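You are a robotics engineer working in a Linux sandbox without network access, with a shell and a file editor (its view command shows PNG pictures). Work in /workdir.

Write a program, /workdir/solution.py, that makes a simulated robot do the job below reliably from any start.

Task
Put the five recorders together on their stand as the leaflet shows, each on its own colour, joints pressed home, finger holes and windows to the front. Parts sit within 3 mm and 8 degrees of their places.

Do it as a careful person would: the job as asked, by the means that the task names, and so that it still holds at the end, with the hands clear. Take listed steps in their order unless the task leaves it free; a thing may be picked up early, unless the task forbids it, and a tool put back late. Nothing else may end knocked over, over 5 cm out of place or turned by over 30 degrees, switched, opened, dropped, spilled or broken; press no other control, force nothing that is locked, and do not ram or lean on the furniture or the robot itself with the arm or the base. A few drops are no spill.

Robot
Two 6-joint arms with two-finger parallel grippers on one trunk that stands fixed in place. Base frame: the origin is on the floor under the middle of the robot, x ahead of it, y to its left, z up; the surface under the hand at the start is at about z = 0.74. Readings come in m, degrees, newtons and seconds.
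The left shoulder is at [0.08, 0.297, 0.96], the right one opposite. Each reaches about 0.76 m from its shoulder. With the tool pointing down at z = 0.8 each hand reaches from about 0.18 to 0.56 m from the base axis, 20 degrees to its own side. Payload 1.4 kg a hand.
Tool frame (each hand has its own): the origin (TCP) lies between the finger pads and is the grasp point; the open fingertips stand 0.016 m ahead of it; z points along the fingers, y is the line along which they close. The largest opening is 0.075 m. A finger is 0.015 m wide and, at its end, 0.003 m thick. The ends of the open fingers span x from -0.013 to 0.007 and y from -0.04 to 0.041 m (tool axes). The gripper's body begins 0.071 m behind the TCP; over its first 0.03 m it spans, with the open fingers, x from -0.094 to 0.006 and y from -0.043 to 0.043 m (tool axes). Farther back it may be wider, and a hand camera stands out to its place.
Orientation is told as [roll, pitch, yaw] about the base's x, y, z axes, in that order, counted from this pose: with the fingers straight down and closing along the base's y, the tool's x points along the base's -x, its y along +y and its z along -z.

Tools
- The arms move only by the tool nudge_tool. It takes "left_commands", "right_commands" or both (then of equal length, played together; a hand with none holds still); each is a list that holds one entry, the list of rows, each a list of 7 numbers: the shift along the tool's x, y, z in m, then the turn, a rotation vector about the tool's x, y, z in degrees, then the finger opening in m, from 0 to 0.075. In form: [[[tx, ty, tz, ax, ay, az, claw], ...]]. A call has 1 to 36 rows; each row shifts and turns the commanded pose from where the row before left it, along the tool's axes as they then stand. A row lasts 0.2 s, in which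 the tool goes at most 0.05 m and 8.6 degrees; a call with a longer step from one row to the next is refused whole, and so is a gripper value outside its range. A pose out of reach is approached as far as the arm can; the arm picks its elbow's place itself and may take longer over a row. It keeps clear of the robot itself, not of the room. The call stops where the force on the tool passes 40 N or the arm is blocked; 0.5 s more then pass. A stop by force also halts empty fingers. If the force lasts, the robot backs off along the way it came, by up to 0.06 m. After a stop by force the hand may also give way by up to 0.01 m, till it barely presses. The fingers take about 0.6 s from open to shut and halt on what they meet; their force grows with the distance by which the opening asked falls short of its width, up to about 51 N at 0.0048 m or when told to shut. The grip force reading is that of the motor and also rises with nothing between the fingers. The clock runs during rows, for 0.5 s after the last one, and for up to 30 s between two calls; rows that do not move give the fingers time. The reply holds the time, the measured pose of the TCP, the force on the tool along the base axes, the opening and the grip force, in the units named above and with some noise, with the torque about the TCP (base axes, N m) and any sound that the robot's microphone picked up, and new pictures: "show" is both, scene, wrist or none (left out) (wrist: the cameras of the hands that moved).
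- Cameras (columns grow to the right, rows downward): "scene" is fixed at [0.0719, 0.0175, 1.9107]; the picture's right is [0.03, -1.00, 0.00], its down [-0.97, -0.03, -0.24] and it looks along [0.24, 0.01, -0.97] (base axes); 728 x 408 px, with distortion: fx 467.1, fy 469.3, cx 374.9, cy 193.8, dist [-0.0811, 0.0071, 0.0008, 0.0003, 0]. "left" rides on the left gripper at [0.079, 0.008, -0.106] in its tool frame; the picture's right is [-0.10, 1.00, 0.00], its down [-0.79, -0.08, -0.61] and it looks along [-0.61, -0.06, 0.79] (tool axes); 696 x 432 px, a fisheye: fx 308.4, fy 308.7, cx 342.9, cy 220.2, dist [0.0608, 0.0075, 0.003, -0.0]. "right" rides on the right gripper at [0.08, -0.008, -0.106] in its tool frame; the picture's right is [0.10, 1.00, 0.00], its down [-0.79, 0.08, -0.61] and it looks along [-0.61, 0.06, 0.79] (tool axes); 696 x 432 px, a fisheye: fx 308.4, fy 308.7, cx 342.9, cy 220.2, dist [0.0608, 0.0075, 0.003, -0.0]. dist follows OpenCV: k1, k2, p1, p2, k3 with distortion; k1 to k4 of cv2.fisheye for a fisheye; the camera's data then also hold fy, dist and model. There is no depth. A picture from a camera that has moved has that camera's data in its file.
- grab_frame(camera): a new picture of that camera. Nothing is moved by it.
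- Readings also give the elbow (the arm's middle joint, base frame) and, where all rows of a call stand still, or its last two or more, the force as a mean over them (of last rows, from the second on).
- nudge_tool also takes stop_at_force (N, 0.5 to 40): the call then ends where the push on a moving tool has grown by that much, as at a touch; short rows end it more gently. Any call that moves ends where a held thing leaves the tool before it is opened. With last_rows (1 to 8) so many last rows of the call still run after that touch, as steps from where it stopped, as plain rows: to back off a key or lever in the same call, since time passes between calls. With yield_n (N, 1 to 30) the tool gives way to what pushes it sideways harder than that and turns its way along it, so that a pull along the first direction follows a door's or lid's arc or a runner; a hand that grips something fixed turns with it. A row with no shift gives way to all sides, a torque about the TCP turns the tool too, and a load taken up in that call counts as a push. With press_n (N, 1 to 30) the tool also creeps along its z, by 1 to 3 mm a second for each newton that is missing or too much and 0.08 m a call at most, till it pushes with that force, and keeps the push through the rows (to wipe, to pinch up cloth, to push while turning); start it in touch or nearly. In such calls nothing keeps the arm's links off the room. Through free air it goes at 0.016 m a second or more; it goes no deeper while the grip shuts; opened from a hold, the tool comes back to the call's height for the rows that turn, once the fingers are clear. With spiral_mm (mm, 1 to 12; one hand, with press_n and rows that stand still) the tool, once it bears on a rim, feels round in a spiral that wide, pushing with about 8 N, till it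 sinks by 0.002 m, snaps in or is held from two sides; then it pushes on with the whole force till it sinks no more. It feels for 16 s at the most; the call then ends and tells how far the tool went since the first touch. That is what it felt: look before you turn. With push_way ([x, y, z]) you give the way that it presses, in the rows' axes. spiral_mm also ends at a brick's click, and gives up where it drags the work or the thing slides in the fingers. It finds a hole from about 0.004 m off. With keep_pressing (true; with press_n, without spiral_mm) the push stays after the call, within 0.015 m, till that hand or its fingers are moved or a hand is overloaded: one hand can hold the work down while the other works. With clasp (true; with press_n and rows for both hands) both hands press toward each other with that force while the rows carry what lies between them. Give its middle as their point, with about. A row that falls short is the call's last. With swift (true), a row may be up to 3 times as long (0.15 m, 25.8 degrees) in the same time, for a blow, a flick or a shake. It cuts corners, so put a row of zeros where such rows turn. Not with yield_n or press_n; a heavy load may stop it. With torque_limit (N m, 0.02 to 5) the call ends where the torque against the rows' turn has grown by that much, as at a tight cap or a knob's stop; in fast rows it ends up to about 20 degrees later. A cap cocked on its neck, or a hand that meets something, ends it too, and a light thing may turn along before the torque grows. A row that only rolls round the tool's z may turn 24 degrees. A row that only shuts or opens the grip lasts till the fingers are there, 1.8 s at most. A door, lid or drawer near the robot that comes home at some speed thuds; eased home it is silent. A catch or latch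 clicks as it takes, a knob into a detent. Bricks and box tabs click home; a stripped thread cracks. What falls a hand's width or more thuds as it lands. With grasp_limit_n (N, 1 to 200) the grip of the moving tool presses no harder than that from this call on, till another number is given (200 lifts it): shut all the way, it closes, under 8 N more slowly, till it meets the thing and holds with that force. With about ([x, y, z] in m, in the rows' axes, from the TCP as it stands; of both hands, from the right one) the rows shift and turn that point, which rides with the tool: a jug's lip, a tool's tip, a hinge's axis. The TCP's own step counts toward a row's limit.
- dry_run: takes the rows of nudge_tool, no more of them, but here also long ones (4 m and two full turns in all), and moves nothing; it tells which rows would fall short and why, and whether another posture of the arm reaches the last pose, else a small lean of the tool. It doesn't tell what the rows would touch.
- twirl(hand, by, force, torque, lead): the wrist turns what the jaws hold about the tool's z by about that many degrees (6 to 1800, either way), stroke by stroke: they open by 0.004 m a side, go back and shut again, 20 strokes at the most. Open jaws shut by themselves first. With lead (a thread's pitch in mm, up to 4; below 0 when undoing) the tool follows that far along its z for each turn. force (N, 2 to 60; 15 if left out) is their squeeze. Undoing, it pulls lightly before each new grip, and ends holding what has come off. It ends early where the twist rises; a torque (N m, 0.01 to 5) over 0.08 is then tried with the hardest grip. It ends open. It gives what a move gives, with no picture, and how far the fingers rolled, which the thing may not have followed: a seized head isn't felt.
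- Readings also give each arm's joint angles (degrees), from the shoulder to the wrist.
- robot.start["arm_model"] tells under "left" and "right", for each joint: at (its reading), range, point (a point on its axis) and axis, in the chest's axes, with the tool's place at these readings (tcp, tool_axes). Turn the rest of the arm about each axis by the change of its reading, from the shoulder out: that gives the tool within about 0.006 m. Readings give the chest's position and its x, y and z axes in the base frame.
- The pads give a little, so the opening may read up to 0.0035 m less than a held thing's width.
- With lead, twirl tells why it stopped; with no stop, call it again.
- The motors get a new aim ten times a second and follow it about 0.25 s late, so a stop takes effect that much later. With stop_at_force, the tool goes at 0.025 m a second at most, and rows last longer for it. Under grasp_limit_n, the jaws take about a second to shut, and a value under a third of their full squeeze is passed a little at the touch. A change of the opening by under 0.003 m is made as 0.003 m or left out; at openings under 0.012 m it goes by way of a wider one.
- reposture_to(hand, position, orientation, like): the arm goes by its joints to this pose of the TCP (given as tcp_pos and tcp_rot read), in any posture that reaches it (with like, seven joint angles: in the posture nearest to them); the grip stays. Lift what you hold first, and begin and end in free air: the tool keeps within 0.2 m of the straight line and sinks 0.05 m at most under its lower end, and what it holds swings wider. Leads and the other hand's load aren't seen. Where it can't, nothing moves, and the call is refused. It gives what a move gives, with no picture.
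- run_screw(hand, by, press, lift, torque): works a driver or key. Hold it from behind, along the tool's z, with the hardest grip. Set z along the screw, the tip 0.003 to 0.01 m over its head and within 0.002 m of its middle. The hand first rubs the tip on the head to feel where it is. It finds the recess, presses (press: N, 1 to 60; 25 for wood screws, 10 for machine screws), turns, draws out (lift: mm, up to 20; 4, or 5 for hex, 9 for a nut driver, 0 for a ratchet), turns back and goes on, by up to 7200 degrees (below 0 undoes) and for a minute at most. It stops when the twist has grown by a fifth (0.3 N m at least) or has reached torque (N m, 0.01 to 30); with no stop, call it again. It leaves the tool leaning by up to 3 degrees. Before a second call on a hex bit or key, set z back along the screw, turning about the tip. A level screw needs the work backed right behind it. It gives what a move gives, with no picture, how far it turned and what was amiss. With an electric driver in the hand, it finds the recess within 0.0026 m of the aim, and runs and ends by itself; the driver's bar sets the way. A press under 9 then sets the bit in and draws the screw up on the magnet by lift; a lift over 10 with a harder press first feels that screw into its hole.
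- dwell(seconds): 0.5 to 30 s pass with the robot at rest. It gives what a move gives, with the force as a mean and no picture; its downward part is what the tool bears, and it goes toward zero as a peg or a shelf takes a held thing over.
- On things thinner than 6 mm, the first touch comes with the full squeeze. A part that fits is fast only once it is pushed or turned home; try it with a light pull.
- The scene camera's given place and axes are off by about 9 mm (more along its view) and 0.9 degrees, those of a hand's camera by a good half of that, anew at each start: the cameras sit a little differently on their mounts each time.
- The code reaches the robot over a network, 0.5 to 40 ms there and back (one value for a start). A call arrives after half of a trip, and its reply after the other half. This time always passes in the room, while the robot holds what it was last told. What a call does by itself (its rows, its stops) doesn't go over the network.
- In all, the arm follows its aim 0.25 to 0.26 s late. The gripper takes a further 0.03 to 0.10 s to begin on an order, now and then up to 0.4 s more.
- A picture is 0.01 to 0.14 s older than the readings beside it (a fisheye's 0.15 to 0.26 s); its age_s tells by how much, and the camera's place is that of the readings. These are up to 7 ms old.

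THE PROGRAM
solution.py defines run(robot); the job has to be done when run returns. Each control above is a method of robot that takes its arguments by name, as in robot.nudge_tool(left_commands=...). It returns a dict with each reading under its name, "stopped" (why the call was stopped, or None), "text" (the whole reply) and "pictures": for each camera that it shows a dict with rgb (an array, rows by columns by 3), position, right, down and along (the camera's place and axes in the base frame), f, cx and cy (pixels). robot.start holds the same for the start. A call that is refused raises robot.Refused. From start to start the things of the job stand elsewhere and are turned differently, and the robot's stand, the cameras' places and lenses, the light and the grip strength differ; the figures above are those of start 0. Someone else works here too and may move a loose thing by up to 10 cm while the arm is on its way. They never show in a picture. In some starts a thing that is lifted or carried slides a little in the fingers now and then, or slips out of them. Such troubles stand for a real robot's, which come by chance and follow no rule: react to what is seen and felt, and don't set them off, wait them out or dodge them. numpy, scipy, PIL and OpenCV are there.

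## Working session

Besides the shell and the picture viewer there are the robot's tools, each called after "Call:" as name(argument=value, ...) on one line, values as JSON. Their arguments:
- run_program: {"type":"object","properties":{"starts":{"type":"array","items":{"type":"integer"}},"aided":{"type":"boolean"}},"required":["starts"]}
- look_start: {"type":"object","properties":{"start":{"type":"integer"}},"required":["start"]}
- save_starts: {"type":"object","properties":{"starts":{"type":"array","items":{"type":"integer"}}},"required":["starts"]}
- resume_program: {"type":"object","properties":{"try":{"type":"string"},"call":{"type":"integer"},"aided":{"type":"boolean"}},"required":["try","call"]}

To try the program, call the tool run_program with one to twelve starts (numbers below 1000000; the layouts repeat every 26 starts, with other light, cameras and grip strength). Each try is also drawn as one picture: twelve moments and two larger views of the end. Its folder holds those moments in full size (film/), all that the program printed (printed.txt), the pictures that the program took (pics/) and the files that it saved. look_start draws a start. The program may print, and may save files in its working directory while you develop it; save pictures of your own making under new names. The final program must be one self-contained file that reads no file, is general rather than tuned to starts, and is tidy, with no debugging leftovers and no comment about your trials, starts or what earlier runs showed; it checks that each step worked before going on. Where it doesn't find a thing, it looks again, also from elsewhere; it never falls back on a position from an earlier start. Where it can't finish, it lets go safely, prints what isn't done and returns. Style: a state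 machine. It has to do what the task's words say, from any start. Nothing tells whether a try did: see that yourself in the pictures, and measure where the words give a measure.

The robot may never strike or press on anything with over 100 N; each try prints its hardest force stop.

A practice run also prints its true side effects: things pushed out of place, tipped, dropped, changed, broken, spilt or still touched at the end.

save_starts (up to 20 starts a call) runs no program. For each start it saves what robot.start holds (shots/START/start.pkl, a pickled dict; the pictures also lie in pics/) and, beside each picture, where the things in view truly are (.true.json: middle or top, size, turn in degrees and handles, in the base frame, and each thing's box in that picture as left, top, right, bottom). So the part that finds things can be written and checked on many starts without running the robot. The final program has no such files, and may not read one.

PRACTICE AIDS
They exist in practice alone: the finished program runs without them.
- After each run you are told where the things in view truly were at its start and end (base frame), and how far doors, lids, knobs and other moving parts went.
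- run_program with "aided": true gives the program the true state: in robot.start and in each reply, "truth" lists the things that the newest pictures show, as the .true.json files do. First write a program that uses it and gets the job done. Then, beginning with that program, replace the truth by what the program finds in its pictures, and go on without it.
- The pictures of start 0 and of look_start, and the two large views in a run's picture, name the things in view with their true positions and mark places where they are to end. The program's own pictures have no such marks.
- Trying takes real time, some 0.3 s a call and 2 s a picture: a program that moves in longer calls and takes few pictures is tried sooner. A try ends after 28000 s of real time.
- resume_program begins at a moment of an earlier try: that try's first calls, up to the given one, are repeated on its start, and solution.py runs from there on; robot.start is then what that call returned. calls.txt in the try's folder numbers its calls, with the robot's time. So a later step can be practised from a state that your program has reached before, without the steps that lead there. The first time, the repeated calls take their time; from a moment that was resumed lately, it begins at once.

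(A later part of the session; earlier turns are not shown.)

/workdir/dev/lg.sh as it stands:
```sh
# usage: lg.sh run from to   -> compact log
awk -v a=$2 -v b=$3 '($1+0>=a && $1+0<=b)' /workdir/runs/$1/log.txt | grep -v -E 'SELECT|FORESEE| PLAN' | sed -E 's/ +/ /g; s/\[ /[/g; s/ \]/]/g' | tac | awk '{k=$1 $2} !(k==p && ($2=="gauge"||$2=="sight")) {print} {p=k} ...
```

```bash
cd /workdir && cat src/50_scene.py src/55_room.py
```

```text
# --------------------------------------------------------------------- scene

SEEN = 0.42                                                       # support from which a fit is believed
GLIMPSED = 0.27                                                   # support that will do where a part is expected


def loose(part, shift, rise, tilt):
    """The freedom, for fit(), of a part that rests somewhere. Only a head's outline tells its spin."""
    spin = 15 * shift if part.kind == "head" else 0.0001
    if part.upright:
        return frame(part.point(0)), [shift, shift, rise, tilt, tilt, spin]
    across = unit(np.cross(part.pose[:3, 2], Z))
    axes = np.column_stack([across, np.cross(part.pose[:3, 2], across), part.pose[:3, 2]])
    return frame(part.point(0.5), axes), [shift, rise, shift, tilt, 20 * shift, spin]


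def gripped(part, shift):
    """The freedom, for fit(), of a part between the fingers."""
    axis = part.place[:3, 2]
    across = unit(np.cross(Y, axis))
    return (frame(rotation=np.column_stack([across, np.cross(axis, across), axis])),
            np.multiply([1, 0.5, 1, 15 if part.kind == "foot" else 8, 25, 15 if part.kind == "head" else 0.01], shift))


class Scene:
    """What is known of the things on the table."""

    def __init__(self):
        shapes = {(kind, small): Shape(kind, small) for kind in KINDS for small in (False, True)}
        self.parts = {(colour, kind): Part(colour, kind, shapes[kind, colour in SMALL], faced=kind in ("seat", "head"))
                      for kind in ("seat", "body", "head", "foot") for colour in COLOURS}
        self.fixtures = {"table": Solid(frame((0.5, 0, TABLE - 0.1)), (1, 2, 0.1)),
                         "plate": Solid(frame((0, 0, 0.8225)), (0.15, 0.515, 0.0325)),
                         "trunk": Solid(frame((-0.08, 0, 1.3)), 0.5 * Z, 0.05)}
        self.table_spots = np.zeros((0, 3))

    def of_kind(self, kind):
        return [self.parts[colour, kind] for colour in COLOURS]

    @property
    def pieces(self):
        return [part for part in self.parts.values() if part.kind != "seat"]

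    @property
    def known(self):
        return [part for part in self.parts.values() if part.place is not None]

    def besides(self, part):
        return [other for other in self.known if other is not part]

    def mate(self, part):
        """What a part belongs on."""
        return self.parts[part.colour, KINDS[KINDS.index(part.kind) - 1]]

    def stack(self, part):
        """A part and those joined to it below."""
        return [part] + (self.stack(self.mate(part)) if part.joined else [])

    def off_nest(self, part):
        """From where a part's lower end belongs to where it is."""
        mate = self.mate(part)
        return part.point(0) - carry(mate.pose, mate.shape.nest * Z)

    def seated(self, part):
        """Whether a part is on the one below it, and that on its peg; a head needn't be all the way down."""
        if part.kind == "seat":
            return True
        if part.place is None or part.pose[2, 2] < 0.99 or not self.seated(self.mate(part)):
            return False
        aside = np.linalg.norm((part.point(0) - self.parts[part.colour, "seat"].point(0))[:2])
        return aside < 0.011 and -0.007 < self.off_nest(part)[2] < (0.016 if part.kind == "head" else 0.007)

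    def due(self, part):
        """Whether something is amiss with a part that can be put right now."""
        covered = any(self.mate(other) is part and self.seated(other) for other in self.pieces)
        return self.fault(part) and not covered and self.seated(part if part.joined else self.mate(part))

    def turns(self, part):
        """By how much a part and each of those joined to it are turned from the front."""
        front = yaw(self.parts[part.colour, "seat"].pose)
        return np.unwrap([wrap(yaw(each.pose) - front) for each in self.stack(part)])

    def off_front(self, part):
        return (self.turns(part).min() + self.turns(part).max()) / 2

    def fault(self, part):
        """What is still amiss with a part, or None. A recorder is trued up finely once it is whole."""
        if not self.seated(part):
            return "is not in its place"
        if not part.joined and part.kind != "foot":
            return "is not pressed home"
        askew = np.abs(self.turns(part)).max() > (4 if part.kind == "head" else 10) * DEG
        if not part.faced or askew and abs(self.off_front(part)) > 1.5 * DEG:
            return "does not face the front"
        return None

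    def due_pose(self, part):
        """Where a part belongs: in line with the one below, and once joined to that, facing front with it."""
        mate = self.mate(part)
        if part.joined:
            return about(part.point(0), -self.off_front(part)) @ part.pose
        if not self.seated(mate):
            return self.due_pose(mate) @ frame(mate.shape.nest * Z)
        facing = yaw(self.parts[part.colour, "seat"].pose) + self.off_front(mate)
        return frame(carry(mate.pose, mate.shape.nest * Z), turn(2, facing))

    def shown(self, part, view):
        """The share of a part that nothing hides in a view."""
        probes = carry(part.pose_in(view), np.outer(np.arange(0.1, 1, 0.2), Z) * part.shape.length)
        clear = in_sight(view, probes, self.besides(part))
        rays = probes + np.geomspace(0.06, 0.9, 12)[:, None, None] * (view.eye - probes)
        for solid in self.fixtures.values():
            clear &= (solid.distance(rays) > 0).all(0)
        return clear.mean()

    def nearest(self, part, views, count=7):
        """The closest views of a part."""
        views = sorted(views, key=lambda view: np.linalg.norm(view.eye - part.point(0.5)))
        return tuple(itertools.islice((view for view in views if self.shown(part, view) > 0.5), count))

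    def let_go(self, part):
        """Notes that a part, with those joined to it, rests where it is."""
        for each in reversed(self.stack(part)):
            each.place, each.holder = each.pose, None
            if self.seated(each):
                each.place = frame(each.point(0) - self.off_nest(each), turn(2, yaw(each.pose)))

    def sight(self, part, views):
        """Brings a resting part's pose up to date; tells whether the views show it about there."""
        for shift in (0.002, 0.007):
            trial = replace(part)
            if fit({trial: loose(trial, shift, 0.001, 3 * shift)}, views, self.known, 2 * shift)[0] > SEEN:
                for below in self.stack(part)[1:]:
                    below.place = about(below.point(0), yaw(trial.pose) - yaw(part.pose)) @ below.place
                part.place = trial.place
                return True
        return False

    def face_stack(self, part, views):
        """Finds where a part and those joined to it face; tells whether that was seen squarely."""
        stack = self.stack(part)
        before = [each.place for each in stack]
        spins = {each: yaw(inverse(place) @ each.place)
                 for each, place in zip(stack, before) if face(each, views, self.besides(each))}
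        for each, place in zip(stack, before):
            if part.joined and each not in spins:
                each.place, each.faced = place @ frame(rotation=turn(2, np.mean([*spins.values()] or 0))), True
        return bool(spins)

    def gauge(self, part, views, mate=None):
        """Measures how a part lies in the fingers, and with that where its mate stands."""
        parts = [part] + [mate] * bool(mate)
        before = [each.place for each in parts]
        square = twist([0, 0, 0, *np.cross(Y, part.place[:3, 2]) * part.place[1, 2]])
        results = []
        for shift, motion in [(0.002, frame()), (0.006, frame()), (0.006, square)]:
            for each, place in zip(parts, before):
                each.place = motion @ place if each is part else place
            slacks = {each: gripped(each, shift) if each is part else loose(each, 0.002, 0.001, 0.01) for each in parts}
            results.append((fit(slacks, views, self.known, 2 * shift).min(), [each.place for each in parts]))
            if results[-1][0] > SEEN + 0.1:
                break
        support, places = max(results, key=lambda result: result[0])
        for each, place in zip(parts, places if support > GLIMPSED else before):
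            each.place = place
        if support <= GLIMPSED:
            raise Hitch("it isn't seen in the fingers as it should be")
        for each in parts:
            self.face_stack(each, views)

    def gone(self, views):
        """The loose parts that these views should show and don't."""
        for part in self.known:
            if not part.holder and not self.seated(part):
                clear = [view for view in views
                         if np.linalg.norm(view.eye - part.point(0.5)) < 0.38 and self.shown(part, view) == 1]
                trial = replace(part)
                if clear and fit({trial: loose(trial, 0.002, 0.001, 0.01)}, clear, self.known)[0] < GLIMPSED:
                    yield part

    def find_leaflet(self, points):
        """The leaflet is the plane on the table that bears most of the matched spots."""
        points = points[Solid(frame((0.72, 0, 0.93)), (0.28, 0.6, 0.17)).near(points, 0)]
        if len(points) < 30:
            raise Hitch("no leaflet is seen")
        terms = np.column_stack([points[:, 1:], np.ones(len(points))])
        picks = DICE.integers(len(points), size=(300, 3))
        near = np.abs(points[:, 0] - (np.linalg.pinv(terms[picks]) @ points[picks, :1])[..., 0] @ terms.T) < 0.003
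        near = near[near.sum(1).argmax()]
        back = unit(np.r_[1, -np.linalg.lstsq(terms[near], points[near, 0], rcond=None)[0][:2]])
        axes = np.column_stack([back, unit(np.cross(Z, back)), np.cross(back, unit(np.cross(Z, back)))])
        low, high = (points[near] @ axes).min(0) - [0, 0.008, 0.04], (points[near] @ axes).max(0) + [0.12, 0.008, 0.01]
        self.fixtures["leaflet"] = Solid(frame(axes @ (low + high) / 2, axes), (high - low) / 2)

    def find_stand(self, votes, views):
        stand, seats = votes.stand(), self.of_kind("seat")
        for seat, spot in zip(seats, SEATS):
            seat.place = stand @ frame(spot)
        support = np.array([fit({seat: loose(seat, 0.01, 0.01, 0.001)}, self.nearest(seat, views), reach=0.012)[0]
                            for seat in seats])
        if np.median(support) < 0.3:
            raise Hitch("the stand is not seen")
        spots = np.array([seat.point(0) for seat in seats])
        row = np.median([unit(b - a) for a, b in itertools.combinations(spots, 2)], axis=0)
        axes = turn(2, np.arctan2(-row[0], row[1]))
        stand = frame(np.median(spots - SEATS @ axes.T, axis=0), axes)
        for seat, spot in zip(seats, SEATS):
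            seat.place = stand @ frame(spot)
        self.fixtures["stand"] = Solid(stand @ frame(-STAND_SIZE / 2 * Z), STAND_SIZE / 2)

    def find_supports(self):
        """The drying board's pegs are where bodies stand raised; there is table as far as things are on it."""
        for body in self.of_kind("body"):
            if body in self.known and body.upright and abs(body.point(0)[2] - TABLE - BOARD_SIZE[2]) < 0.008:
                self.fixtures[f"peg of the {body}"] = Solid(frame(body.point(0) + BOARD_PEG / 2 * Z), BOARD_PEG / 2 * Z, 0.005)
        pegs = [solid.pose[:2, 3] for name, solid in self.fixtures.items() if name.startswith("peg")]
        if pegs:
            (x, y), (first, second), angle = cv2.minAreaRect(np.float32(pegs))
            axes = turn(2, (angle + 90 * (first < second)) * DEG)
            self.fixtures["board"] = Solid(frame((x, y, TABLE + BOARD_SIZE[2] / 2), axes), BOARD_SIZE / 2)
        things = np.vstack([self.table_spots] + [part.point(0.5) for part in self.known])
        axes = [np.arange(low, high, 0.015) for low, high in zip(things.min(0)[:2], things.max(0)[:2])]
        self.table_spots = np.stack(np.meshgrid(*axes, TABLE), -1).reshape(-1, 3)

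    def find(self, parts, votes, views):
        """Looks for parts wherever their colours show."""
        for part in parts:
            part.place = None
        for name in ("stand", "leaflet"):
            votes.strike(self.fixtures[name], 0.007)
        for part in self.known:
            votes.strike(part.solid, 0.004)
        for effort, part in itertools.product((3, 36), parts):
            if part.place is not None:
                continue
            guesses = [pose for _, pose in sorted(votes.guesses(part, 5), key=lambda guess: -guess[0])[:8]]
            for pose in (guesses[:1] + guesses[:3]) * 7:
                middle = frame(carry(pose, part.shape.length / 2 * Z))
                guesses.append(middle @ twist(DICE.normal(0, [0.012, 0.012, 0, 0, 0, 0.15])) @ inverse(middle) @ pose)
            best = (SEEN + 0.15 / effort, None)
            for guess in guesses[:effort]:
                best = max(best, *self.try_out(part, guess, views), key=lambda result: result[0])
                if best[0] > SEEN + 0.06:
                    break
            part.place = best[1]
            if part.place is not None:
                votes.strike(part.solid, 0.004)

    def retrieve(self, part, haunts, middle, views):
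        """Seeks a missing part at some likely poses, then round a spot on the table; tells whether it is found."""
        for part.place in haunts:
            if self.sight(part, views):
                break
        else:
            part.faced, part.joined, part.doubt = part.kind == "head", False, 0.0
            self.find([part], Votes(views, np.clip(middle[:2] + [[-0.24], [0.24]], *TABLE_CORNERS)), views)
            if part.place is None:
                return False
        self.face_stack(part, views)
        self.find_supports()
        return True

    def try_out(self, part, guess, views):
        """Fits from a guessed pose, both ways round if it is a lying one: their support and pose."""
        flipped = guess @ frame(part.shape.length * Z, turn(1, np.pi))
        for start in [guess] if guess[2, 2] > 0.9 else [guess, flipped]:
            trial = replace(part, place=start)
            near = self.nearest(trial, views)
            support = fit({trial: loose(trial, 0.01, 0.007, 0.05)}, near, self.known, 0.014)[0]
            apart = all(other.solid.distance(trial.point(0.5)) > 0.003 for other in self.known if other.kind != "seat")
            yield support * (apart and len(near) > 1), trial.place

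    def slope(self):
        """The motion that lays the plane on which the parts rest onto the table's."""
        floors = {"seat": STAND_SIZE[2], "body": BOARD_SIZE[2]}
        terms = np.array([[*part.point(0.5)[:2], 1] for part in self.known])
        heights = np.array([(part.point(0)[2] if part.upright else part.point(0.4)[2] - part.shape.radius)
                            - floors.get(part.kind, 0) - TABLE for part in self.known])
        weights = np.ones(len(terms))
        for _ in range(20):
            plane = np.linalg.lstsq(terms * weights[:, None], heights * weights, rcond=None)[0]
            weights = 1 / np.hypot(terms @ plane - heights, 0.001)
        return frame((TABLE - plane[2]) * Z) @ twist([0, 0, 0, -plane[1], plane[0], 0]) @ frame(-TABLE * Z)


# ---------------------------------------------------------------- free space

AMPLE = 0.035                                                     # gaps beyond this are not measured
BERTH = 0.022                                                     # gap kept on the way
WARINESS = 0.02                                                   # more gap, kept from the other arm
COARSE = (ARM_GROUPS > 1) | (np.arange(len(ARM_GROUPS)) % 5 == 0)  # enough balls for a rough look


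class Room:
    """The free space round one arm, with what it holds and with the other arm if that is given."""

    def __init__(self, scene, arm, rival=None, without=(), to_come=(), wariness=WARINESS):
        self.arm, self.scene = arm, scene
        self.solids = [*scene.fixtures.values(), *to_come] + [
            part.solid for part in scene.known if part.holder is not arm and part not in without]
        self.load, self.radii = np.zeros((0, 3)), ARM_RADII
        for part in scene.known:
            if part.holder is arm and part not in without:
                heights = np.linspace(0.008, part.shape.length - 0.008, 9)
                self.load = carry(part.place, np.outer(heights, Z))
                self.radii = np.r_[ARM_RADII, part.shape.radius_at(heights) + 0.002]
        self.rival = rival and np.column_stack([rival.balls(rival.angles, rival.width), ARM_RADII])[COARSE]
        self.wariness = wariness
        self.column = Solid(frame(arm.shoulder - 0.04 * Z), 0.08 * Z, 0.05)

    def balls(self, angles, opening):
        return np.concatenate([self.arm.balls(angles, opening), carry(self.arm.pose(angles), self.load)], -2)

    def gaps(self, balls):
        """The free gap round each ball, for each of several postures."""
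        gaps = np.full(balls.shape[:2], AMPLE)
        radii, low, high = np.broadcast_to(self.radii, gaps.shape), balls.min((0, 1)), balls.max((0, 1))
        reach = AMPLE + self.radii.max()
        for solid in self.solids:
            if solid.near(np.clip(solid.pose[:3, 3], low, high), reach):
                near = solid.near(balls, reach)
                gaps[near] = np.minimum(gaps[near], solid.distance(balls[near]) - radii[near])
        if self.rival is not None:
            to_rival = (cdist(self.rival[:, :3], balls.reshape(-1, 3)) - self.rival[:, 3:]).min(0)
            gaps = np.minimum(gaps, to_rival.reshape(gaps.shape) - radii - self.wariness)
        outer = np.r_[np.flatnonzero(COARSE & np.isin(ARM_GROUPS, (0, 1, 4))), len(ARM_RADII):gaps.shape[1]]
        to_arm = np.linalg.norm(balls[:, outer, None] - balls[:, None, np.flatnonzero(ARM_GROUPS == 7)], axis=-1)
        to_self = np.minimum(to_arm.min(-1) - ARM_RADII[-1], self.column.distance(balls[:, outer]))
        gaps[:, outer] = np.minimum(gaps[:, outer], to_self - self.radii[outer])
        return gaps

    def cost(self, angles, opening, least, plenty):
        """What speaks against each of these postures, given the least and an ample gap for each ball."""
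        cost = self.arm.strain(angles)
        able = np.isfinite(cost)
        if able.any():
            balls = self.balls(angles[able], np.broadcast_to(opening, able.shape)[able, None, None])
            cost[able] += shortfall(self.gaps(balls), least, plenty).max(-1)
        return cost

    def route(self, goal, opening):
        """Joint angles by way of which the arm gets to a posture, or None."""
        ends = np.array([self.arm.angles, goal])
        end_balls = self.balls(ends, opening)
        end_gaps = self.gaps(end_balls)

        def travel(a, b):
            return (np.abs(a - b) * [0.55, 0.55, 0.45, 0.25, 0.2, 0.1]).sum(-1)

        def clear(postures, berth):
            balls = self.balls(postures, opening)
            eased = end_gaps[:, None] - 0.002 + 10 * berth * np.linalg.norm(balls - end_balls[:, None], axis=-1)
            return (self.gaps(balls) >= np.minimum(eased.min(0), berth)).all()

        def free(a, b, berth):
            way = np.linspace(a, b, int(travel(a, b) / 0.02) + 3)
            return outreach(way).min() > 0.04 and clear(way[::-5], berth) and clear(way, berth)

        def branches(node, berth):
            lifts = DICE.normal([0, 0, 1], [0.4, 0.4, 0], (8, 3)) * DICE.uniform(0, 0.45, (8, 1)) ** 2
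            backs = DICE.normal([0, 0, -0.02, 0, 0, 0], [0, 0, 0.03, 0.12, 0.12, 0.12], (8, 6))
            swings = DICE.normal([0, -0.3, 0, 0, 0, 0], [0.3, 0.25, 0.35, 0.35, 0.3, 0.3], (8, 6))
            vias = DICE.permutation([*self.arm.solve(frame(lifts) @ self.arm.pose(node) @ twist(backs)), *node + swings])
            vias = vias[(joint_margin(vias - self.arm.offset) > 4 * DEG) & (vias[:, 2] > 20 * DEG)]
            return [via for via in vias[:4] if free(node, via, berth)]

        # Two trees of paths, one from each end, grow till they meet; the gap kept shrinks if that takes long.
        if free(*ends, BERTH):
            return [goal]
        trees = [[[end]] for end in ends]
        for side, berth in zip(itertools.cycle((0, 1)), BERTH * np.minimum(np.linspace(1.25, 0.4, 240), 1)):
            path = trees[side][int(len(trees[side]) * DICE.random() ** 2)]
            for via in branches(path[-1], berth):
                trees[side].append(path + [via])
                rest = min(trees[1 - side], key=lambda other: travel(via, other[-1]) + 0.4 * other[-1][1])
                if free(via, rest[-1], berth):
                    way, route = (path + [via] + rest[::-1])[::1 - 2 * side], []
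                    while len(way) > 1:
                        way = way[next(i for i in range(len(way) - 1, 0, -1) if i == 1 or free(way[0], way[i], berth)):]
                        route.append(way[0])
                    return route
        return None

    def vantages(self, points, distance, appeal, others):
        """Postures from which the camera sees these points, best first; appeal rates the ways from them to the eye."""
        arm, middle, count = self.arm, points.mean(0), 9000
        ways = (turn(2, DICE.uniform(-np.pi, np.pi, count)) @ turn(1, -DICE.uniform(0, 1.2, count) ** 2))[..., 0]
        ranges = distance * np.exp(DICE.uniform(-0.1, 0.7, count))
        across = unit(np.cross(ways, DICE.normal([0, 0, -0.8], 1, (count, 3))))
        aside = twist(DICE.uniform([0, 0, 0, -0.45, -0.5, 0], [0, 0, 0, -0.15, 0.5, 0], (count, 6)))
        cameras = frame(middle + ways * ranges[:, None], np.stack([across, np.cross(across, ways), -ways], -1)) @ aside
        angles = arm.solve(cameras @ inverse(arm.mount))
        cost = 2 * np.log(ranges / distance) - appeal(ways) + 0.05 * np.abs(angles - arm.angles).sum(1)
        cost += 2 * np.maximum(-arm.sign * angles[:, 0] - 30 * DEG, 0)
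        best = np.argsort(cost + arm.strain(angles))[:400]
        angles, cameras = angles[best], cameras[best]
        cost = cost[best] + self.cost(angles, AJAR, BERTH, AMPLE)
        column, row = np.moveaxis(fisheye(carry(inverse(cameras), points), arm.lens) - arm.lens[2:4], -1, 0)
        seen = (np.abs(row) < 200) & (np.hypot(row, column) < 300) & (row < 1.1 * np.abs(column) - 75)
        rays = cameras[:, None, :3, 3] - points
        beads = [(*part.point(share), part.solid.radius) for part in others for share in np.arange(0.1, 1, 0.2)]
        for *spot, radius in [*self.rival, *beads]:
            share = np.clip(((spot - points) * rays).sum(-1) / (rays ** 2).sum(-1), 0, 1)
            seen &= np.linalg.norm(points + share[..., None] * rays - spot, axis=-1) > radius + 0.004
        for solid in self.scene.fixtures.values():
            seen &= (solid.distance(points + np.geomspace(0.06, 0.9, 8)[:, None, None, None] * rays) > 0).all(0)
        cost += 5 * (1 - seen.mean(1))
        return [(cost[i], arm, angles[i]) for i in np.argsort(cost)[:4] if np.isfinite(cost[i])]
```

```bash
cd /workdir && cat src/60_plan.py src/70_pilot.py
```

```text
# ------------------------------------------------------------------ planning

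TURNS = np.arange(36) * 10 * DEG
LEANS = np.r_[-140:-70:10, -70:-45:5, -45:30:15, 30:80:5, 80:141:10] * DEG
GRIP_SHARES = {"foot": (0.85,), "body": (0.52, 0.66, 0.8), "head": (0.27, 0.38, 0.55, 0.72)}
STOPOVER = {"foot": 0.0, "body": 0.6, "head": np.inf}             # cost of letting go of a part on its mate
STANDOFF = 0.055                                                  # from where the hand looks before it takes hold
HEADROOM = 0.02                                                   # over the height at which a part comes free
PRESS = 30.0                                                      # N that a posture must be able to give
AWKWARD = 1.15                                                    # cost from which a lying part is hard to take
LEAST_GAP = np.select([ARM_RADII < 0.0035, ARM_GROUPS < 2, ARM_GROUPS < 5], [0.0, 0.002, 0.003], 0.008)


@dataclass(eq=False)
class Station:
    """Where a part can be set down."""
    pose: np.ndarray
    cost: float = 0.0                 # of using it as a stop on the way
    depth: float = 0.0                # how far the part sinks onto a peg or into a joint
    mate: Part = None


@dataclass(eq=False)
class Move:
    """One spell in one hand."""
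    part: Part
    arm: Arm
    grasp: np.ndarray                 # the tool's pose in the part's axes
    opening: float
    source: Station
    target: Station
    last: bool                        # whether it leaves the part in its place, facing front
    cost: float                       # of this and all later moves of the part


def grasps_of(part, shares, leans, skews, shorts):
    """Tool poses in a part's axes: so far up it, leaning along it, askew to it and short of its axis."""
    share, lean, skew, short = np.array(list(itertools.product(shares, leans, skews, shorts))).T
    tools = frame(np.outer(share * part.shape.length, Z), turn(0, skew) @ hand_axes(0.0, lean)) @ frame(np.outer(-short, Z))
    bulk = HAND[HAND_SIDE == 0]
    return tools[(part.solid.distance(carry(part.pose @ tools, bulk[:, :3])) - bulk[:, 3]).min(1) > 0.004]


class Planner:
    """Finds the cheapest chain of grasps that brings a part to its place."""

    def __init__(self, scene, arms, part, shunned=(), to_come=()):
        self.scene, self.arms, self.part, self.shunned = scene, arms, part, shunned
        self.rooms = [Room(scene, arm, without=[part]) for arm in arms]
        self.later_rooms = [Room(scene, arm, without=[part], to_come=to_come) for arm in arms]
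        mate = scene.mate(part)
        stopover = 0.0 if part.joined else STOPOVER[part.kind]
        self.goal = Station(scene.due_pose(part), stopover, mate.shape.length - mate.shape.nest, mate)
        peg = scene.fixtures.get(f"peg of the {part}")
        on_peg = peg is not None and peg.distance(part.point(0)) < 0.005
        self.source = Station(part.pose, depth=self.goal.depth if scene.seated(part) else BOARD_PEG * on_peg)
        short = 0.0 if part.upright else max(0.0185 - part.point(0.6)[2] + part.bottom, 0.0)
        self.use(grasps_of(part, GRIP_SHARES[part.kind], LEANS, [0.0], [short]))

    def use(self, tools):
        """Takes these grasps, each in all turns round the part, as those to choose from."""
        self.grasps = frame(rotation=turn(2, TURNS)) @ tools[:, None]
        self.heights, self.leans = tools[:, 2, 3], np.arctan2(-tools[:, 2, 0], -tools[:, 2, 2])
        self.skews, self.shorts = np.abs(tools[:, 2, 1]), np.linalg.norm(tools[:, :2, 3], axis=1)
        self.openings = 2 * self.part.shape.radius + np.minimum(0.024 - 2 * self.shorts, 0.018) + 0.035 * self.skews

    def costs(self, station, rooms):
        """What speaks against each grasp, for each arm, with the part at a station."""
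        tools, costs = station.pose @ self.grasps, []
        for room in rooms:
            cost = np.where((tools[..., 2, 2] < 0.2) & (np.abs(tools[..., 2, 1]) < 0.7), 0.0, np.inf)
            for poses, least in [(tools, LEAST_GAP), (tools @ frame(-STANDOFF / 2 * Z), LEAST_GAP),
                                 (tools @ frame(-STANDOFF * Z), LEAST_GAP + 0.004),
                                 (frame((station.depth + HEADROOM) * Z) @ tools, LEAST_GAP + 0.002)]:
                able = np.nonzero(np.isfinite(cost))
                more = room.cost(room.arm.solve(poses[able]), self.openings[able[0]], least, least + 0.014)
                cost[able] = np.maximum(cost[able], more)
            able = np.nonzero(np.isfinite(cost))
            if station.mate and not self.part.joined and len(able[0]):
                cost[able] += self.joining_cost(room.arm, station, tools[able], self.leans[able[0]])
            for arm, tool in self.shunned:
                unlike = (((tools - tool) * [1, 1, 1, 12]) ** 2).sum((-1, -2))
                cost += 0.7 * np.exp(-unlike / 0.3) * (arm is room.arm)
            costs.append(cost)
        return np.array(costs) + self.wobble(station)[:, None]

    def wobble(self, station):
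        """A cost for grasps that hold the part unsteadily or show little of it to the camera."""
        cost = 1.5 * self.skews + 100 * np.maximum(self.shorts - 0.005, 0)
        if station.pose[2, 2] < 0.9:
            return 0.5 * cost + 0.3 * np.abs(self.heights / self.part.shape.length - 0.45)
        cost += 0.4 * (self.leans < 0) + 0.3 * (self.leans < 20 * DEG) + np.where(self.skews > 0.2, 9, 0)
        if self.part.kind == "head":
            to_ring = 0.7 * self.part.shape.length - self.heights
            on_ring = to_ring * (np.sin(self.leans) - 0.9 * np.cos(self.leans)) < 0.019
            cost += (on_ring & (self.leans > 0) | (to_ring < 0.01)) * (0.8 if station.mate else 0.1)
        return cost

    def joining_cost(self, arm, station, tools, leans):
        """A cost for postures in which the part's lower end is hard to see, to steer or to press."""
        angles = arm.solve(tools)
        rates = arm.rates(angles, np.broadcast_to(station.pose[:3, 3], (len(angles), 3)))
        cost = shortfall(np.linalg.svd(rates[..., [1, 3, 4]])[1][:, -1], 0.025, 0.1)
        beyond = carry(inverse(tools @ arm.mount), station.pose[:3, 3] - 0.02 * Z)
        cost += 0.6 * (np.abs(fisheye(beyond, arm.lens)[:, 1] - 100) > 92)
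        if self.part.kind != "foot":
            cost += shortfall(joint_margin(arm.aim_to_push(angles, -PRESS * Z)), 2 * DEG, 8 * DEG)
            cost += 0.5 * np.sin(leans) ** 4
        return cost

    def table_stations(self):
        """Free places on the table on which the part can stand, and those on which it can lie."""
        part, spots = self.part, self.scene.table_spots
        solids = [solid for solid in self.rooms[0].solids if solid is not self.scene.fixtures["table"]]
        clear = np.min([solid.distance(spots + z * Z) for solid in solids for z in (0.012, 0.06)], axis=0)
        handy = np.min([np.abs(np.linalg.norm((spots - arm.shoulder)[:, :2], axis=1) - 0.38) for arm in self.arms], 0)
        merit = np.minimum(clear, 0.11) - 0.2 * handy - 0.06 * np.linalg.norm(spots - part.point(0.5), axis=1)
        merit[clear < 0.04] = -np.inf
        standing, lying = [], []
        while np.isfinite(merit.max()) and len(standing) < 9:
            best = merit.argmax()
            cost = 1.5 * (part.kind == "body") + shortfall(clear[best], 0.03, 0.07)
            standing.append(Station(frame(spots[best]), cost + 0.1))
            if abs(part.pose[2, 2]) < 0.4 and clear[best] > part.shape.length / 2 + 0.015 and len(lying) < 24:
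                level = turn(0, np.pi / 2) @ turn(2, np.arctan2(part.pose[2, 0], part.pose[2, 1]))
                middles = frame(spots[best] + part.shape.radius * Z, turn(2, AROUND[::6]) @ level)
                lying += [Station(pose, 0.3) for pose in middles @ frame(-part.shape.length / 2 * Z)]
            merit[np.linalg.norm(spots - spots[best], axis=1) < 0.09] = -np.inf
        return standing, lying

    def add_makeshift_grasps(self):
        """Adds the best of the shallow and skewed grasps that will do to bring a lying part nearer."""
        usual, leans = self.grasps[:, 0], np.r_[35:66:5, 115:146:5] * DEG
        self.use(grasps_of(self.part, (0.13, 0.3, 0.5, 0.72, 0.8), np.r_[leans, -leans],
                           np.arange(-45, 46, 15) * DEG, (0.002, 0.006, 0.01)))
        ranks = np.argsort(self.costs(self.source, self.rooms).min((0, 2)))
        self.use(np.concatenate([usual, self.grasps[ranks[:12], 0]]))

    def taking(self):
        """What speaks against each grasp as the first one."""
        if self.part.holder:
            self.use(np.concatenate([self.grasps[:, 0], inverse(self.part.place)[None]]))
            cost = np.full((len(self.arms),) + self.grasps.shape[:2], np.inf)
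            cost[self.arms.index(self.part.holder), -1, 0] = 0
            return cost
        if not self.part.upright and self.costs(self.source, self.rooms).min() > AWKWARD:
            self.add_makeshift_grasps()
        return self.costs(self.source, self.rooms)

    def plan(self, to_table=False):
        """The first move of the cheapest chain, or None."""
        taking = self.taking()
        costs = {self.goal: self.costs(self.goal, self.later_rooms)}
        if self.part.upright and not self.part.holder and not self.scene.seated(self.part):
            costs[self.source] = self.costs(self.source, self.later_rooms)
        move = self.search(taking, costs, to_table)
        if np.isfinite(taking.min()) and not self.part.joined:
            for stations, enough in zip(self.table_stations(), (2.2, 6.0)):
                if move.cost > enough:
                    costs.update({station: self.costs(station, self.later_rooms) for station in stations})
                    move = self.search(taking, costs, to_table)
        return move if np.isfinite(move.cost) else None

    def plan_to_let_go(self):
        """A move that only brings the held part down on the table, as nearly flat or upright as may be."""
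        part, arm, opening = self.part, self.part.holder, self.openings[0]
        spots = np.array([station.pose[:3, 3] for station in self.table_stations()[0]])
        axes = hand_axes(*DICE.uniform([-2, 0, -2], [2, 1.5, 2], (500, 3)).T) @ part.place[:3, :3]
        lows = (part.shape.rings @ axes[:, 2].T).min((0, 1))
        poses = frame(spots[:, None] - np.c_[axes[:, :2, 2] * part.shape.length / 2, lows], axes).reshape(-1, 4, 4)
        cost = 10 * np.abs(np.sin(2 * np.arccos(poses[:, 2, 2]))) + 10 * (poses[:, 2, 2] < -0.5)
        for back in (0, STANDOFF):
            angles = arm.solve(poses @ inverse(part.place) @ frame(-back * Z))
            cost += self.rooms[self.arms.index(arm)].cost(angles, opening, LEAST_GAP, AMPLE)
        return Move(part, arm, inverse(part.place), opening, self.source, Station(poses[cost.argmin()]), False, np.inf)

    def search(self, taking, costs, to_table):
        """Works back from the goal to what it costs to finish from each grasp; picks the first move by that."""
        stops = [(replace(station, pose=station.pose @ frame(rotation=turn(2, angle))), np.roll(cost, -step, -1))
                 for station, cost in costs.items() if np.isfinite(cost.min() + station.cost)
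                 for step, angle in enumerate(TURNS if station.pose[2, 2] > 0.9 else [0.0])]
        finish, options = costs[self.goal], []
        for _ in range(3):
            options = [(stop, cost + stop.cost + 1 + (cost + finish).min()) for stop, cost in stops]
            finish = np.min([finish] + [cost for _, cost in options], axis=0)
        options = [(stop, taking + cost + (np.inf if to_table and stop.mate else 0))
                   for stop, cost in options + [(self.goal, costs[self.goal])]]
        target, cost = min(options, key=lambda option: option[1].min())
        side, row, step = np.unravel_index(cost.argmin(), cost.shape)
        return Move(self.part, self.arms[side], self.grasps[row, step], self.openings[row], self.source, target,
                    target is self.goal, cost.min())


# ------------------------------------------------------------ getting around

PARK = (0.25, 0.56, 1.06, 30, 35, 0)


class Pilot:
    """Takes the arms from place to place, clear of everything known."""

    def __init__(self, rig, scene):
        self.rig, self.scene = rig, scene
        self.unknown = []                                         # room in which a missing part may be
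        self.last = None                                          # the arm that moved last

    def room(self, arm, wariness=WARINESS):
        return Room(self.scene, arm, self.rig.other(arm), to_come=self.unknown, wariness=wariness)

    def go(self, arm, angles, opening):
        """Tells whether the arm has got to these joint angles."""
        for wariness in WARINESS * np.arange(1, 4):
            route = joint_margin(angles - arm.offset) > 2 * DEG and self.room(arm, wariness).route(angles, max(opening, arm.width))
            if not route:
                break
            arm.opening, self.last = opening, arm
            with suppress(Baulk):
                self.rig.glide({arm: route})
                return True
        return False

    def park(self, *arms):
        for arm in sorted(arms, key=lambda arm: arm is not self.last):
            if np.abs(arm.angles - arm.posture(*PARK)).max() > 3 * DEG and not self.go(arm, arm.posture(*PARK), AJAR):
                raise Hitch(f"the {arm.side} arm has no free way back")

    def reach(self, arm, tool, opening):
        """Brings a hand to a pose, with the other one out of the way."""
        self.park(self.rig.other(arm))
        if not self.go(arm, arm.solve(tool), opening):
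            raise Hitch("there is no free way there")

    def post(self, arms, points, distance, appeal, parts):
        """Brings the camera of one of these arms to where it sees some points of some parts; returns that arm."""
        others = [other for other in self.scene.known if other not in parts]
        found = [each for arm in arms for each in self.room(arm, 1.5 * WARINESS).vantages(np.array(points), distance, appeal, others)]
        for _, arm, angles in sorted(found, key=lambda each: each[0]):
            if self.go(arm, angles, AJAR):
                return arm
        raise Hitch("there is no place to look from")

    def confront(self, arms, parts):
        """Posts a camera in front of the holes or windows of some parts."""
        points = [carry(part.pose, [part.shape.radius, 0, height + 0.005 * side])
                  for part in parts for height in part.shape.marks[[0, len(part.shape.marks) // 2], 0] for side in (-1, 1)]
        return self.post(arms, points, 0.16, lambda ways: 5 * ways @ parts[0].pose[:3, 0], parts)

    def look_round(self, middle):
        """Views of a stretch of the table from three sides."""
        points, views = middle + 0.03 * Z + 0.1 * turn(2, AROUND[::6])[..., 0], []

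        def appeal(ways):
            return 2 * ways[:, 2] - sum(3 * np.maximum(ways @ unit(view.eye - middle), 0) ** 6 for view in views)

        for _ in range(3):
            arm = self.post(self.rig.arms, points, 0.3, appeal, [])
            views += self.rig.look(arm)
            self.park(arm)
        return views
```

```bash
cd /workdir && sh dev/lg.sh 025_start2 50 72
```

```text
50 gauge foot 0.49 d[-0.6 -1.6 0.8] r1.8
50 face foot guess -1 ->172.4 [ y31 t1]
50 plan R38/0.85s c1.0 0.1s
50 TRANSPORT brown foot [[340 -224 792] y31 t1] 
51 ALIGN brown foot [[497 -2 857] y98 t5] 
53 gauge foot 0.52 d[-3. -0.7 1.] r3.9 seat 0.46 d[0.9 -0.1 -0.7] r0.3
53 face foot guess -48 ->-169.1 [ y98 t5]
53 plan R42/0.84s c1.0 0.1s
53 TRANSPORT brown foot [[497 -2 857] y98 t5] 
55 ALIGN brown foot [[497 1 858] y147 t1] 
57 gauge foot 0.52 d[-0.1 0. -0.4] r0.8 seat 0.49 d[0.3 0.4 -0.1] r0.2
57 face foot guess +9 ->-111.9 [ y147 t1]
65 trim [-0.2 -0.6] h 7.4
66 gauge foot 0.53 d[0.2 -0.2 0.] r0.2 seat 0.47 d[-0. -0. 0.] r0.1
66 face foot guess -9 ->-121.4 [ y146 t0]
66 INSERT brown foot [[501 1 847] y146 t0] 
69 RELEASE brown foot [[500 0 797] y147 t0] 
71 CHECK brown foot [[500 1 797] y147 t0] 
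72 sight foot 0.55 d[0.8 0.4 0.5] r0.1
72 face foot guess +35 ->-85.4 [ y147 t0]
72 plan L35/0.85! c0.0 0.1s
72 APPROACH brown foot [[500 1 797] y147 t0] 
```

```bash
cd /workdir && sh dev/lg.sh 025_start2 28 50; tail -5 runs/025_start2/printed.txt; tail -3 runs/025_start2/log.txt; cat dev/harness.py
```

```text
30 SURVEY None
30 plan L40/0.85! c0.0 0.2s
30 APPROACH brown foot [[341 -223 773] y25 t0] 
33 sight foot 0.58 d[0.5 -0.1 0.] r0.1
33 face foot guess +75 ->99.1 [ y25 t0]
33 plan R30/0.85! c0.0 0.2s
33 APPROACH brown foot [[341 -223 773] y25 t0] 
36 sight foot 0.59 d[0.7 -0.6 -0.1] r0.4
36 face foot guess +92 ->-168.7 [ y25 t0]
36 plan R35/0.85! c0.2 0.2s
36 APPROACH brown foot [[341 -223 773] y25 t0] 
38 sight foot 0.60 d[-0.3 1.3 0.2] r0.2
38 face foot guess -37 ->154.4 [ y25 t0]
38 plan R30/0.85s c1.0 0.2s
38 APPROACH brown foot [[341 -223 773] y25 t0] 
40 sight foot 0.57 d[0.5 -1.7 -0.] r0.3
40 face foot guess +33 ->-172.5 [ y25 t0]
40 plan R30/0.85! c0.2 0.2s
40 APPROACH brown foot [[341 -223 773] y25 t0] 
42 sight foot 0.61 d[-1.4 1.7 0.2] r0.3
42 face foot guess -37 ->150.7 [ y25 t0]
42 plan R35/0.85s c1.0 0.2s
42 APPROACH brown foot [[341 -223 773] y25 t0] 
44 sight foot 0.54 d[1.5 -1.4 -0.2] r0.2
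44 face foot guess +49 ->-159.8 [ y25 t0]
44 plan R40/0.85! c0.0 0.2s
44 APPROACH brown foot [[341 -223 773] y25 t0] 
46 sight foot 0.60 d[-0.8 1.4 -0.1] r0.2
46 face foot guess -27 ->173.7 [ y25 t0]
46 GRASP brown foot [[341 -223 773] y25 t0] 
48 width 24.0
48 LIFT brown foot [[340 -224 773] y31 t1] 
50 gauge foot 0.49 d[-0.6 -1.6 0.8] r1.8
50 face foot guess -1 ->172.4 [ y31 t1]
50 plan R38/0.85s c1.0 0.1s
50 TRANSPORT brown foot [[340 -224 792] y31 t1] 
calls 72 real 212 wait 171 cpu 26
72 PLAN brown foot [foot [500   1 797] y147 t0] 
72   plan L35/0.85! c0.0 0.1s
72 APPROACH brown foot [foot [500   1 797] y147 t0] 


# ================= development harness =================
import pickle, io, os, time, hashlib, weakref, traceback, sys
np.set_printoptions(suppress=True, linewidth=250, precision=1)
RESUME = None; STOP = lambda job, state: False; PREP = lambda job, state: state
_ids = {}
class _P(pickle.Pickler):
    def persistent_id(s, o):
        if isinstance(o, type) and globals().get(o.__name__) is o and o.__module__ == __name__: return ('c', o.__name__)
        if isinstance(o, Spy): return ('r', 0)
        if isinstance(o, np.ndarray) and o.size > 200000:
            if id(o) not in _ids or _ids[id(o)][0]() is not o:
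                h = hashlib.md5(o.tobytes()).hexdigest(); _ids[id(o)] = (weakref.ref(o), h)
                (np.savez if o.ndim == 3 else np.savez_compressed)(f'/workdir/store/{h}.npz', o)
            return ('a', _ids[id(o)][1])
class _U(pickle.Unpickler):
    def persistent_load(s, p):
        return globals()[p[1]] if p[0] == 'c' else None if p[0] == 'r' else np.load(f'/workdir/store/{p[1]}.npz')['arr_0']
def dumps(o):
    b = io.BytesIO(); _P(b).dump(o); return b.getvalue()
def loads(b): return _U(io.BytesIO(b)).load()
def records(run, name='states'):
    f = open(f'/workdir/runs/{run}/{name}.pkl', 'rb')
    while True:
        try: yield pickle.load(f)
        except Exception: return
def load_state(run, call):
    n, name, b = [r for r in records(run) if r[0] == call or call == r[1] or call is None][0 if call is not None else -1]
    return n, name, loads(b)
def log(*a):
    if SPY: print(SPY[0].n, *a, file=SPY[0].file, flush=True)
    elif LOUD: print(*a)
SPY = []; LOUD = []
class Spy:
    def __init__(s, robot):
        s.robot, s.n, s.start, s.Refused, s.truth = robot, 0, robot.start, robot.Refused, {}
        s.file = open('log.txt', 'w'); SPY.append(s); s.wait = 0
    def __getattr__(s, name):
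        def call(**kw):
            t = time.time()
            try: rep = getattr(s.robot, name)(**kw)
            except s.robot.Refused as e: log('REFUSED', name, str(e)[:200]); raise
            s.n += 1; s.wait += time.time() - t; s.rep = rep
            for t in rep.pop('truth', None) or []: s.truth[t['name'].replace(' recorder', '')] = dict(t, n=s.n)
            odd = [(k[:90], v) for k, v in rep.items() if v is not None and not k.startswith(('left_', 'right_', 'chest', 'text', 'pict', 'clock')) and 'allow' not in k]
            if odd: log('  reply', odd)
            pickle.dump((s.n, name, {k: v for k, v in rep.items() if k not in ('pictures', 'text')}, s.truth, [k for k in kw if 'comm' in k]), open('calls.pkl', 'ab'))
            return rep
        return call
def told(part):
    t = SPY[0].truth.get(str(part))
    return '' if not t or t['n'] < SPY[0].n else f"[{part.kind} {np.multiply(t['centre'], 1e3).round().astype(int)} y{(t['yaw'] + 90 + 180) % 360 - 180:.0f} t{t['tilt']:.0f}]"
_step, _look = Job.step, Rig.look
def look(s, *arms):
    views = _look(s, *arms)
    pickle.dump((SPY[0].n, SPY[0].state, dumps((SPY[0].job, views)), SPY[0].truth), open('looks.pkl', 'ab')); return views
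def step(job, state):
    spy = SPY[0]; spy.state = state.__name__
    pickle.dump((spy.n, state.__name__, dumps(job)), open('states.pkl', 'ab'))
    part = getattr(job, 'part', None)
    log(state.__name__.upper(), part, *([told(part), told(job.scene.mate(part))] if part else []))
    if STOP(job, state.__name__) or os.path.exists('/workdir/STOP'): return None
    return _step(job, state)
def run(robot):
    cv2.setNumThreads(1); Job.step, Rig.look = step, look
    spy = Spy(robot); t = time.time()
    if RESUME:
        spy.n, name, job = load_state(*RESUME); job.rig.robot = spy; state = PREP(job, getattr(job, name))
    else: job = Job(spy); state = PREP(job, job.calibrate)
    spy.job = job
    import builtins; globals()['print'] = lambda *a, **k: builtins.print(*a, **k) if k else log('PRINT', *a)
    try: job.run(state)
    except Exception: log(traceback.format_exc()); builtins.print(traceback.format_exc()[-500:])
    builtins.print('calls', spy.n, 'real', int(time.time() - t), 'wait', int(spy.wait), 'cpu', int(time.process_time()))
def mm(v): return (np.asarray(v) * 1e3).round(1)
def tell(m):
    p = m.part; g = m.grasp; lean = np.degrees(np.arctan2(-g[2, 0], -g[2, 2])); sk = np.degrees(np.arcsin(g[2, 1])); ro = np.degrees(np.arcsin((p.pose @ g)[2, 1]))
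    return m.arm.side[0].upper() + f'{lean:.0f}/{g[2,3]/p.shape.length:.2f}' + (f'(sk{sk:.0f},ro{ro:.0f},sh{np.hypot(*g[:2,3])*1e3:.0f})' if abs(sk) > 5 or abs(ro) > 8 else '') + ('!' if m.last else 's' if m.target.mate else 't' if m.target.pose[2, 2] > .9 else 'l') + f' c{m.cost:.1f}'
def hook(owner, name, after):
    f = getattr(owner, name) if owner else globals()[name]
    def g(*a, **k):
        t = time.process_time(); r = f(*a, **k); after(r, time.process_time() - t, *a); return r
    setattr(owner, name, g) if owner else globals().update({name: g})
hook(Planner, 'plan', lambda r, t, *a: log('  plan', r and tell(r), f'{t:.1f}s'))
hook(Room, 'route', lambda r, t, *a: (not r or t > 1) and log('  route', r and len(r), f'{t:.1f}s'))
hook(Rig, 'jaws', lambda r, t, s, arm, w: w or log('  width', mm(arm.width)))
hook(Rig, 'trim', lambda r, t, s, arm, tip, goal: log('  trim', mm(arm.landing(tip, goal[2])[0] - goal)[:2], 'h', mm(carry(arm.tool, tip)[2] - goal[2])))
hook(Rig, 'push', lambda r, t, s, arm, tool, F, *a: log('  push', F, 'drift', mm((arm.tool - tool)[:3, 3]), told(SPY[0].job.part), told(SPY[0].job.move.target.mate)))
_fit, _face = fit, face
def fit(slacks, views, others=(), reach=0.004):
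    who = sys._getframe(1).f_code.co_name; old = [p.pose for p in slacks]; r = _fit(slacks, views, others, reach)
    if who in ('sight', 'gauge') or who == 'gone' and r[0] < .35:
        log('  ' + who, *[f'{p if who == "gone" else p.kind} {s:.2f} d{mm(p.point(0) - o[:3, 3])} r{distance(p.pose, o)[1] / DEG:.1f}' for p, s, o in zip(slacks, r, old)])
    return r
def face(part, views, others):
    old = part.pose; r = _face(part, views, others)
    if part.kind != 'seat' and sys._getframe(1).f_code.co_name != 'survey': log('  face', part.kind, 'seen' if r else 'kept' if part.faced else 'guess', f'{yaw(inverse(old) @ part.pose) / DEG:+.0f} ->{wrap(yaw(part.pose) - np.pi) / DEG:.1f}', SPY and told(part))
    return r
View.__getattr__ = lambda s, k: s.__dict__.setdefault(k, np.percentile(cv2.blur(s.rgb, (5, 5))[::4, ::4], 3, axis=(0, 1))) if k == 'black' else object.__getattribute__(s, k)
def by_colour(*colours):
    def prep(job, state):
        job.agenda = [([job.scene.parts[c, k]], job.plan) for c in colours for k in KINDS[1:]]; return state
    return prep
```

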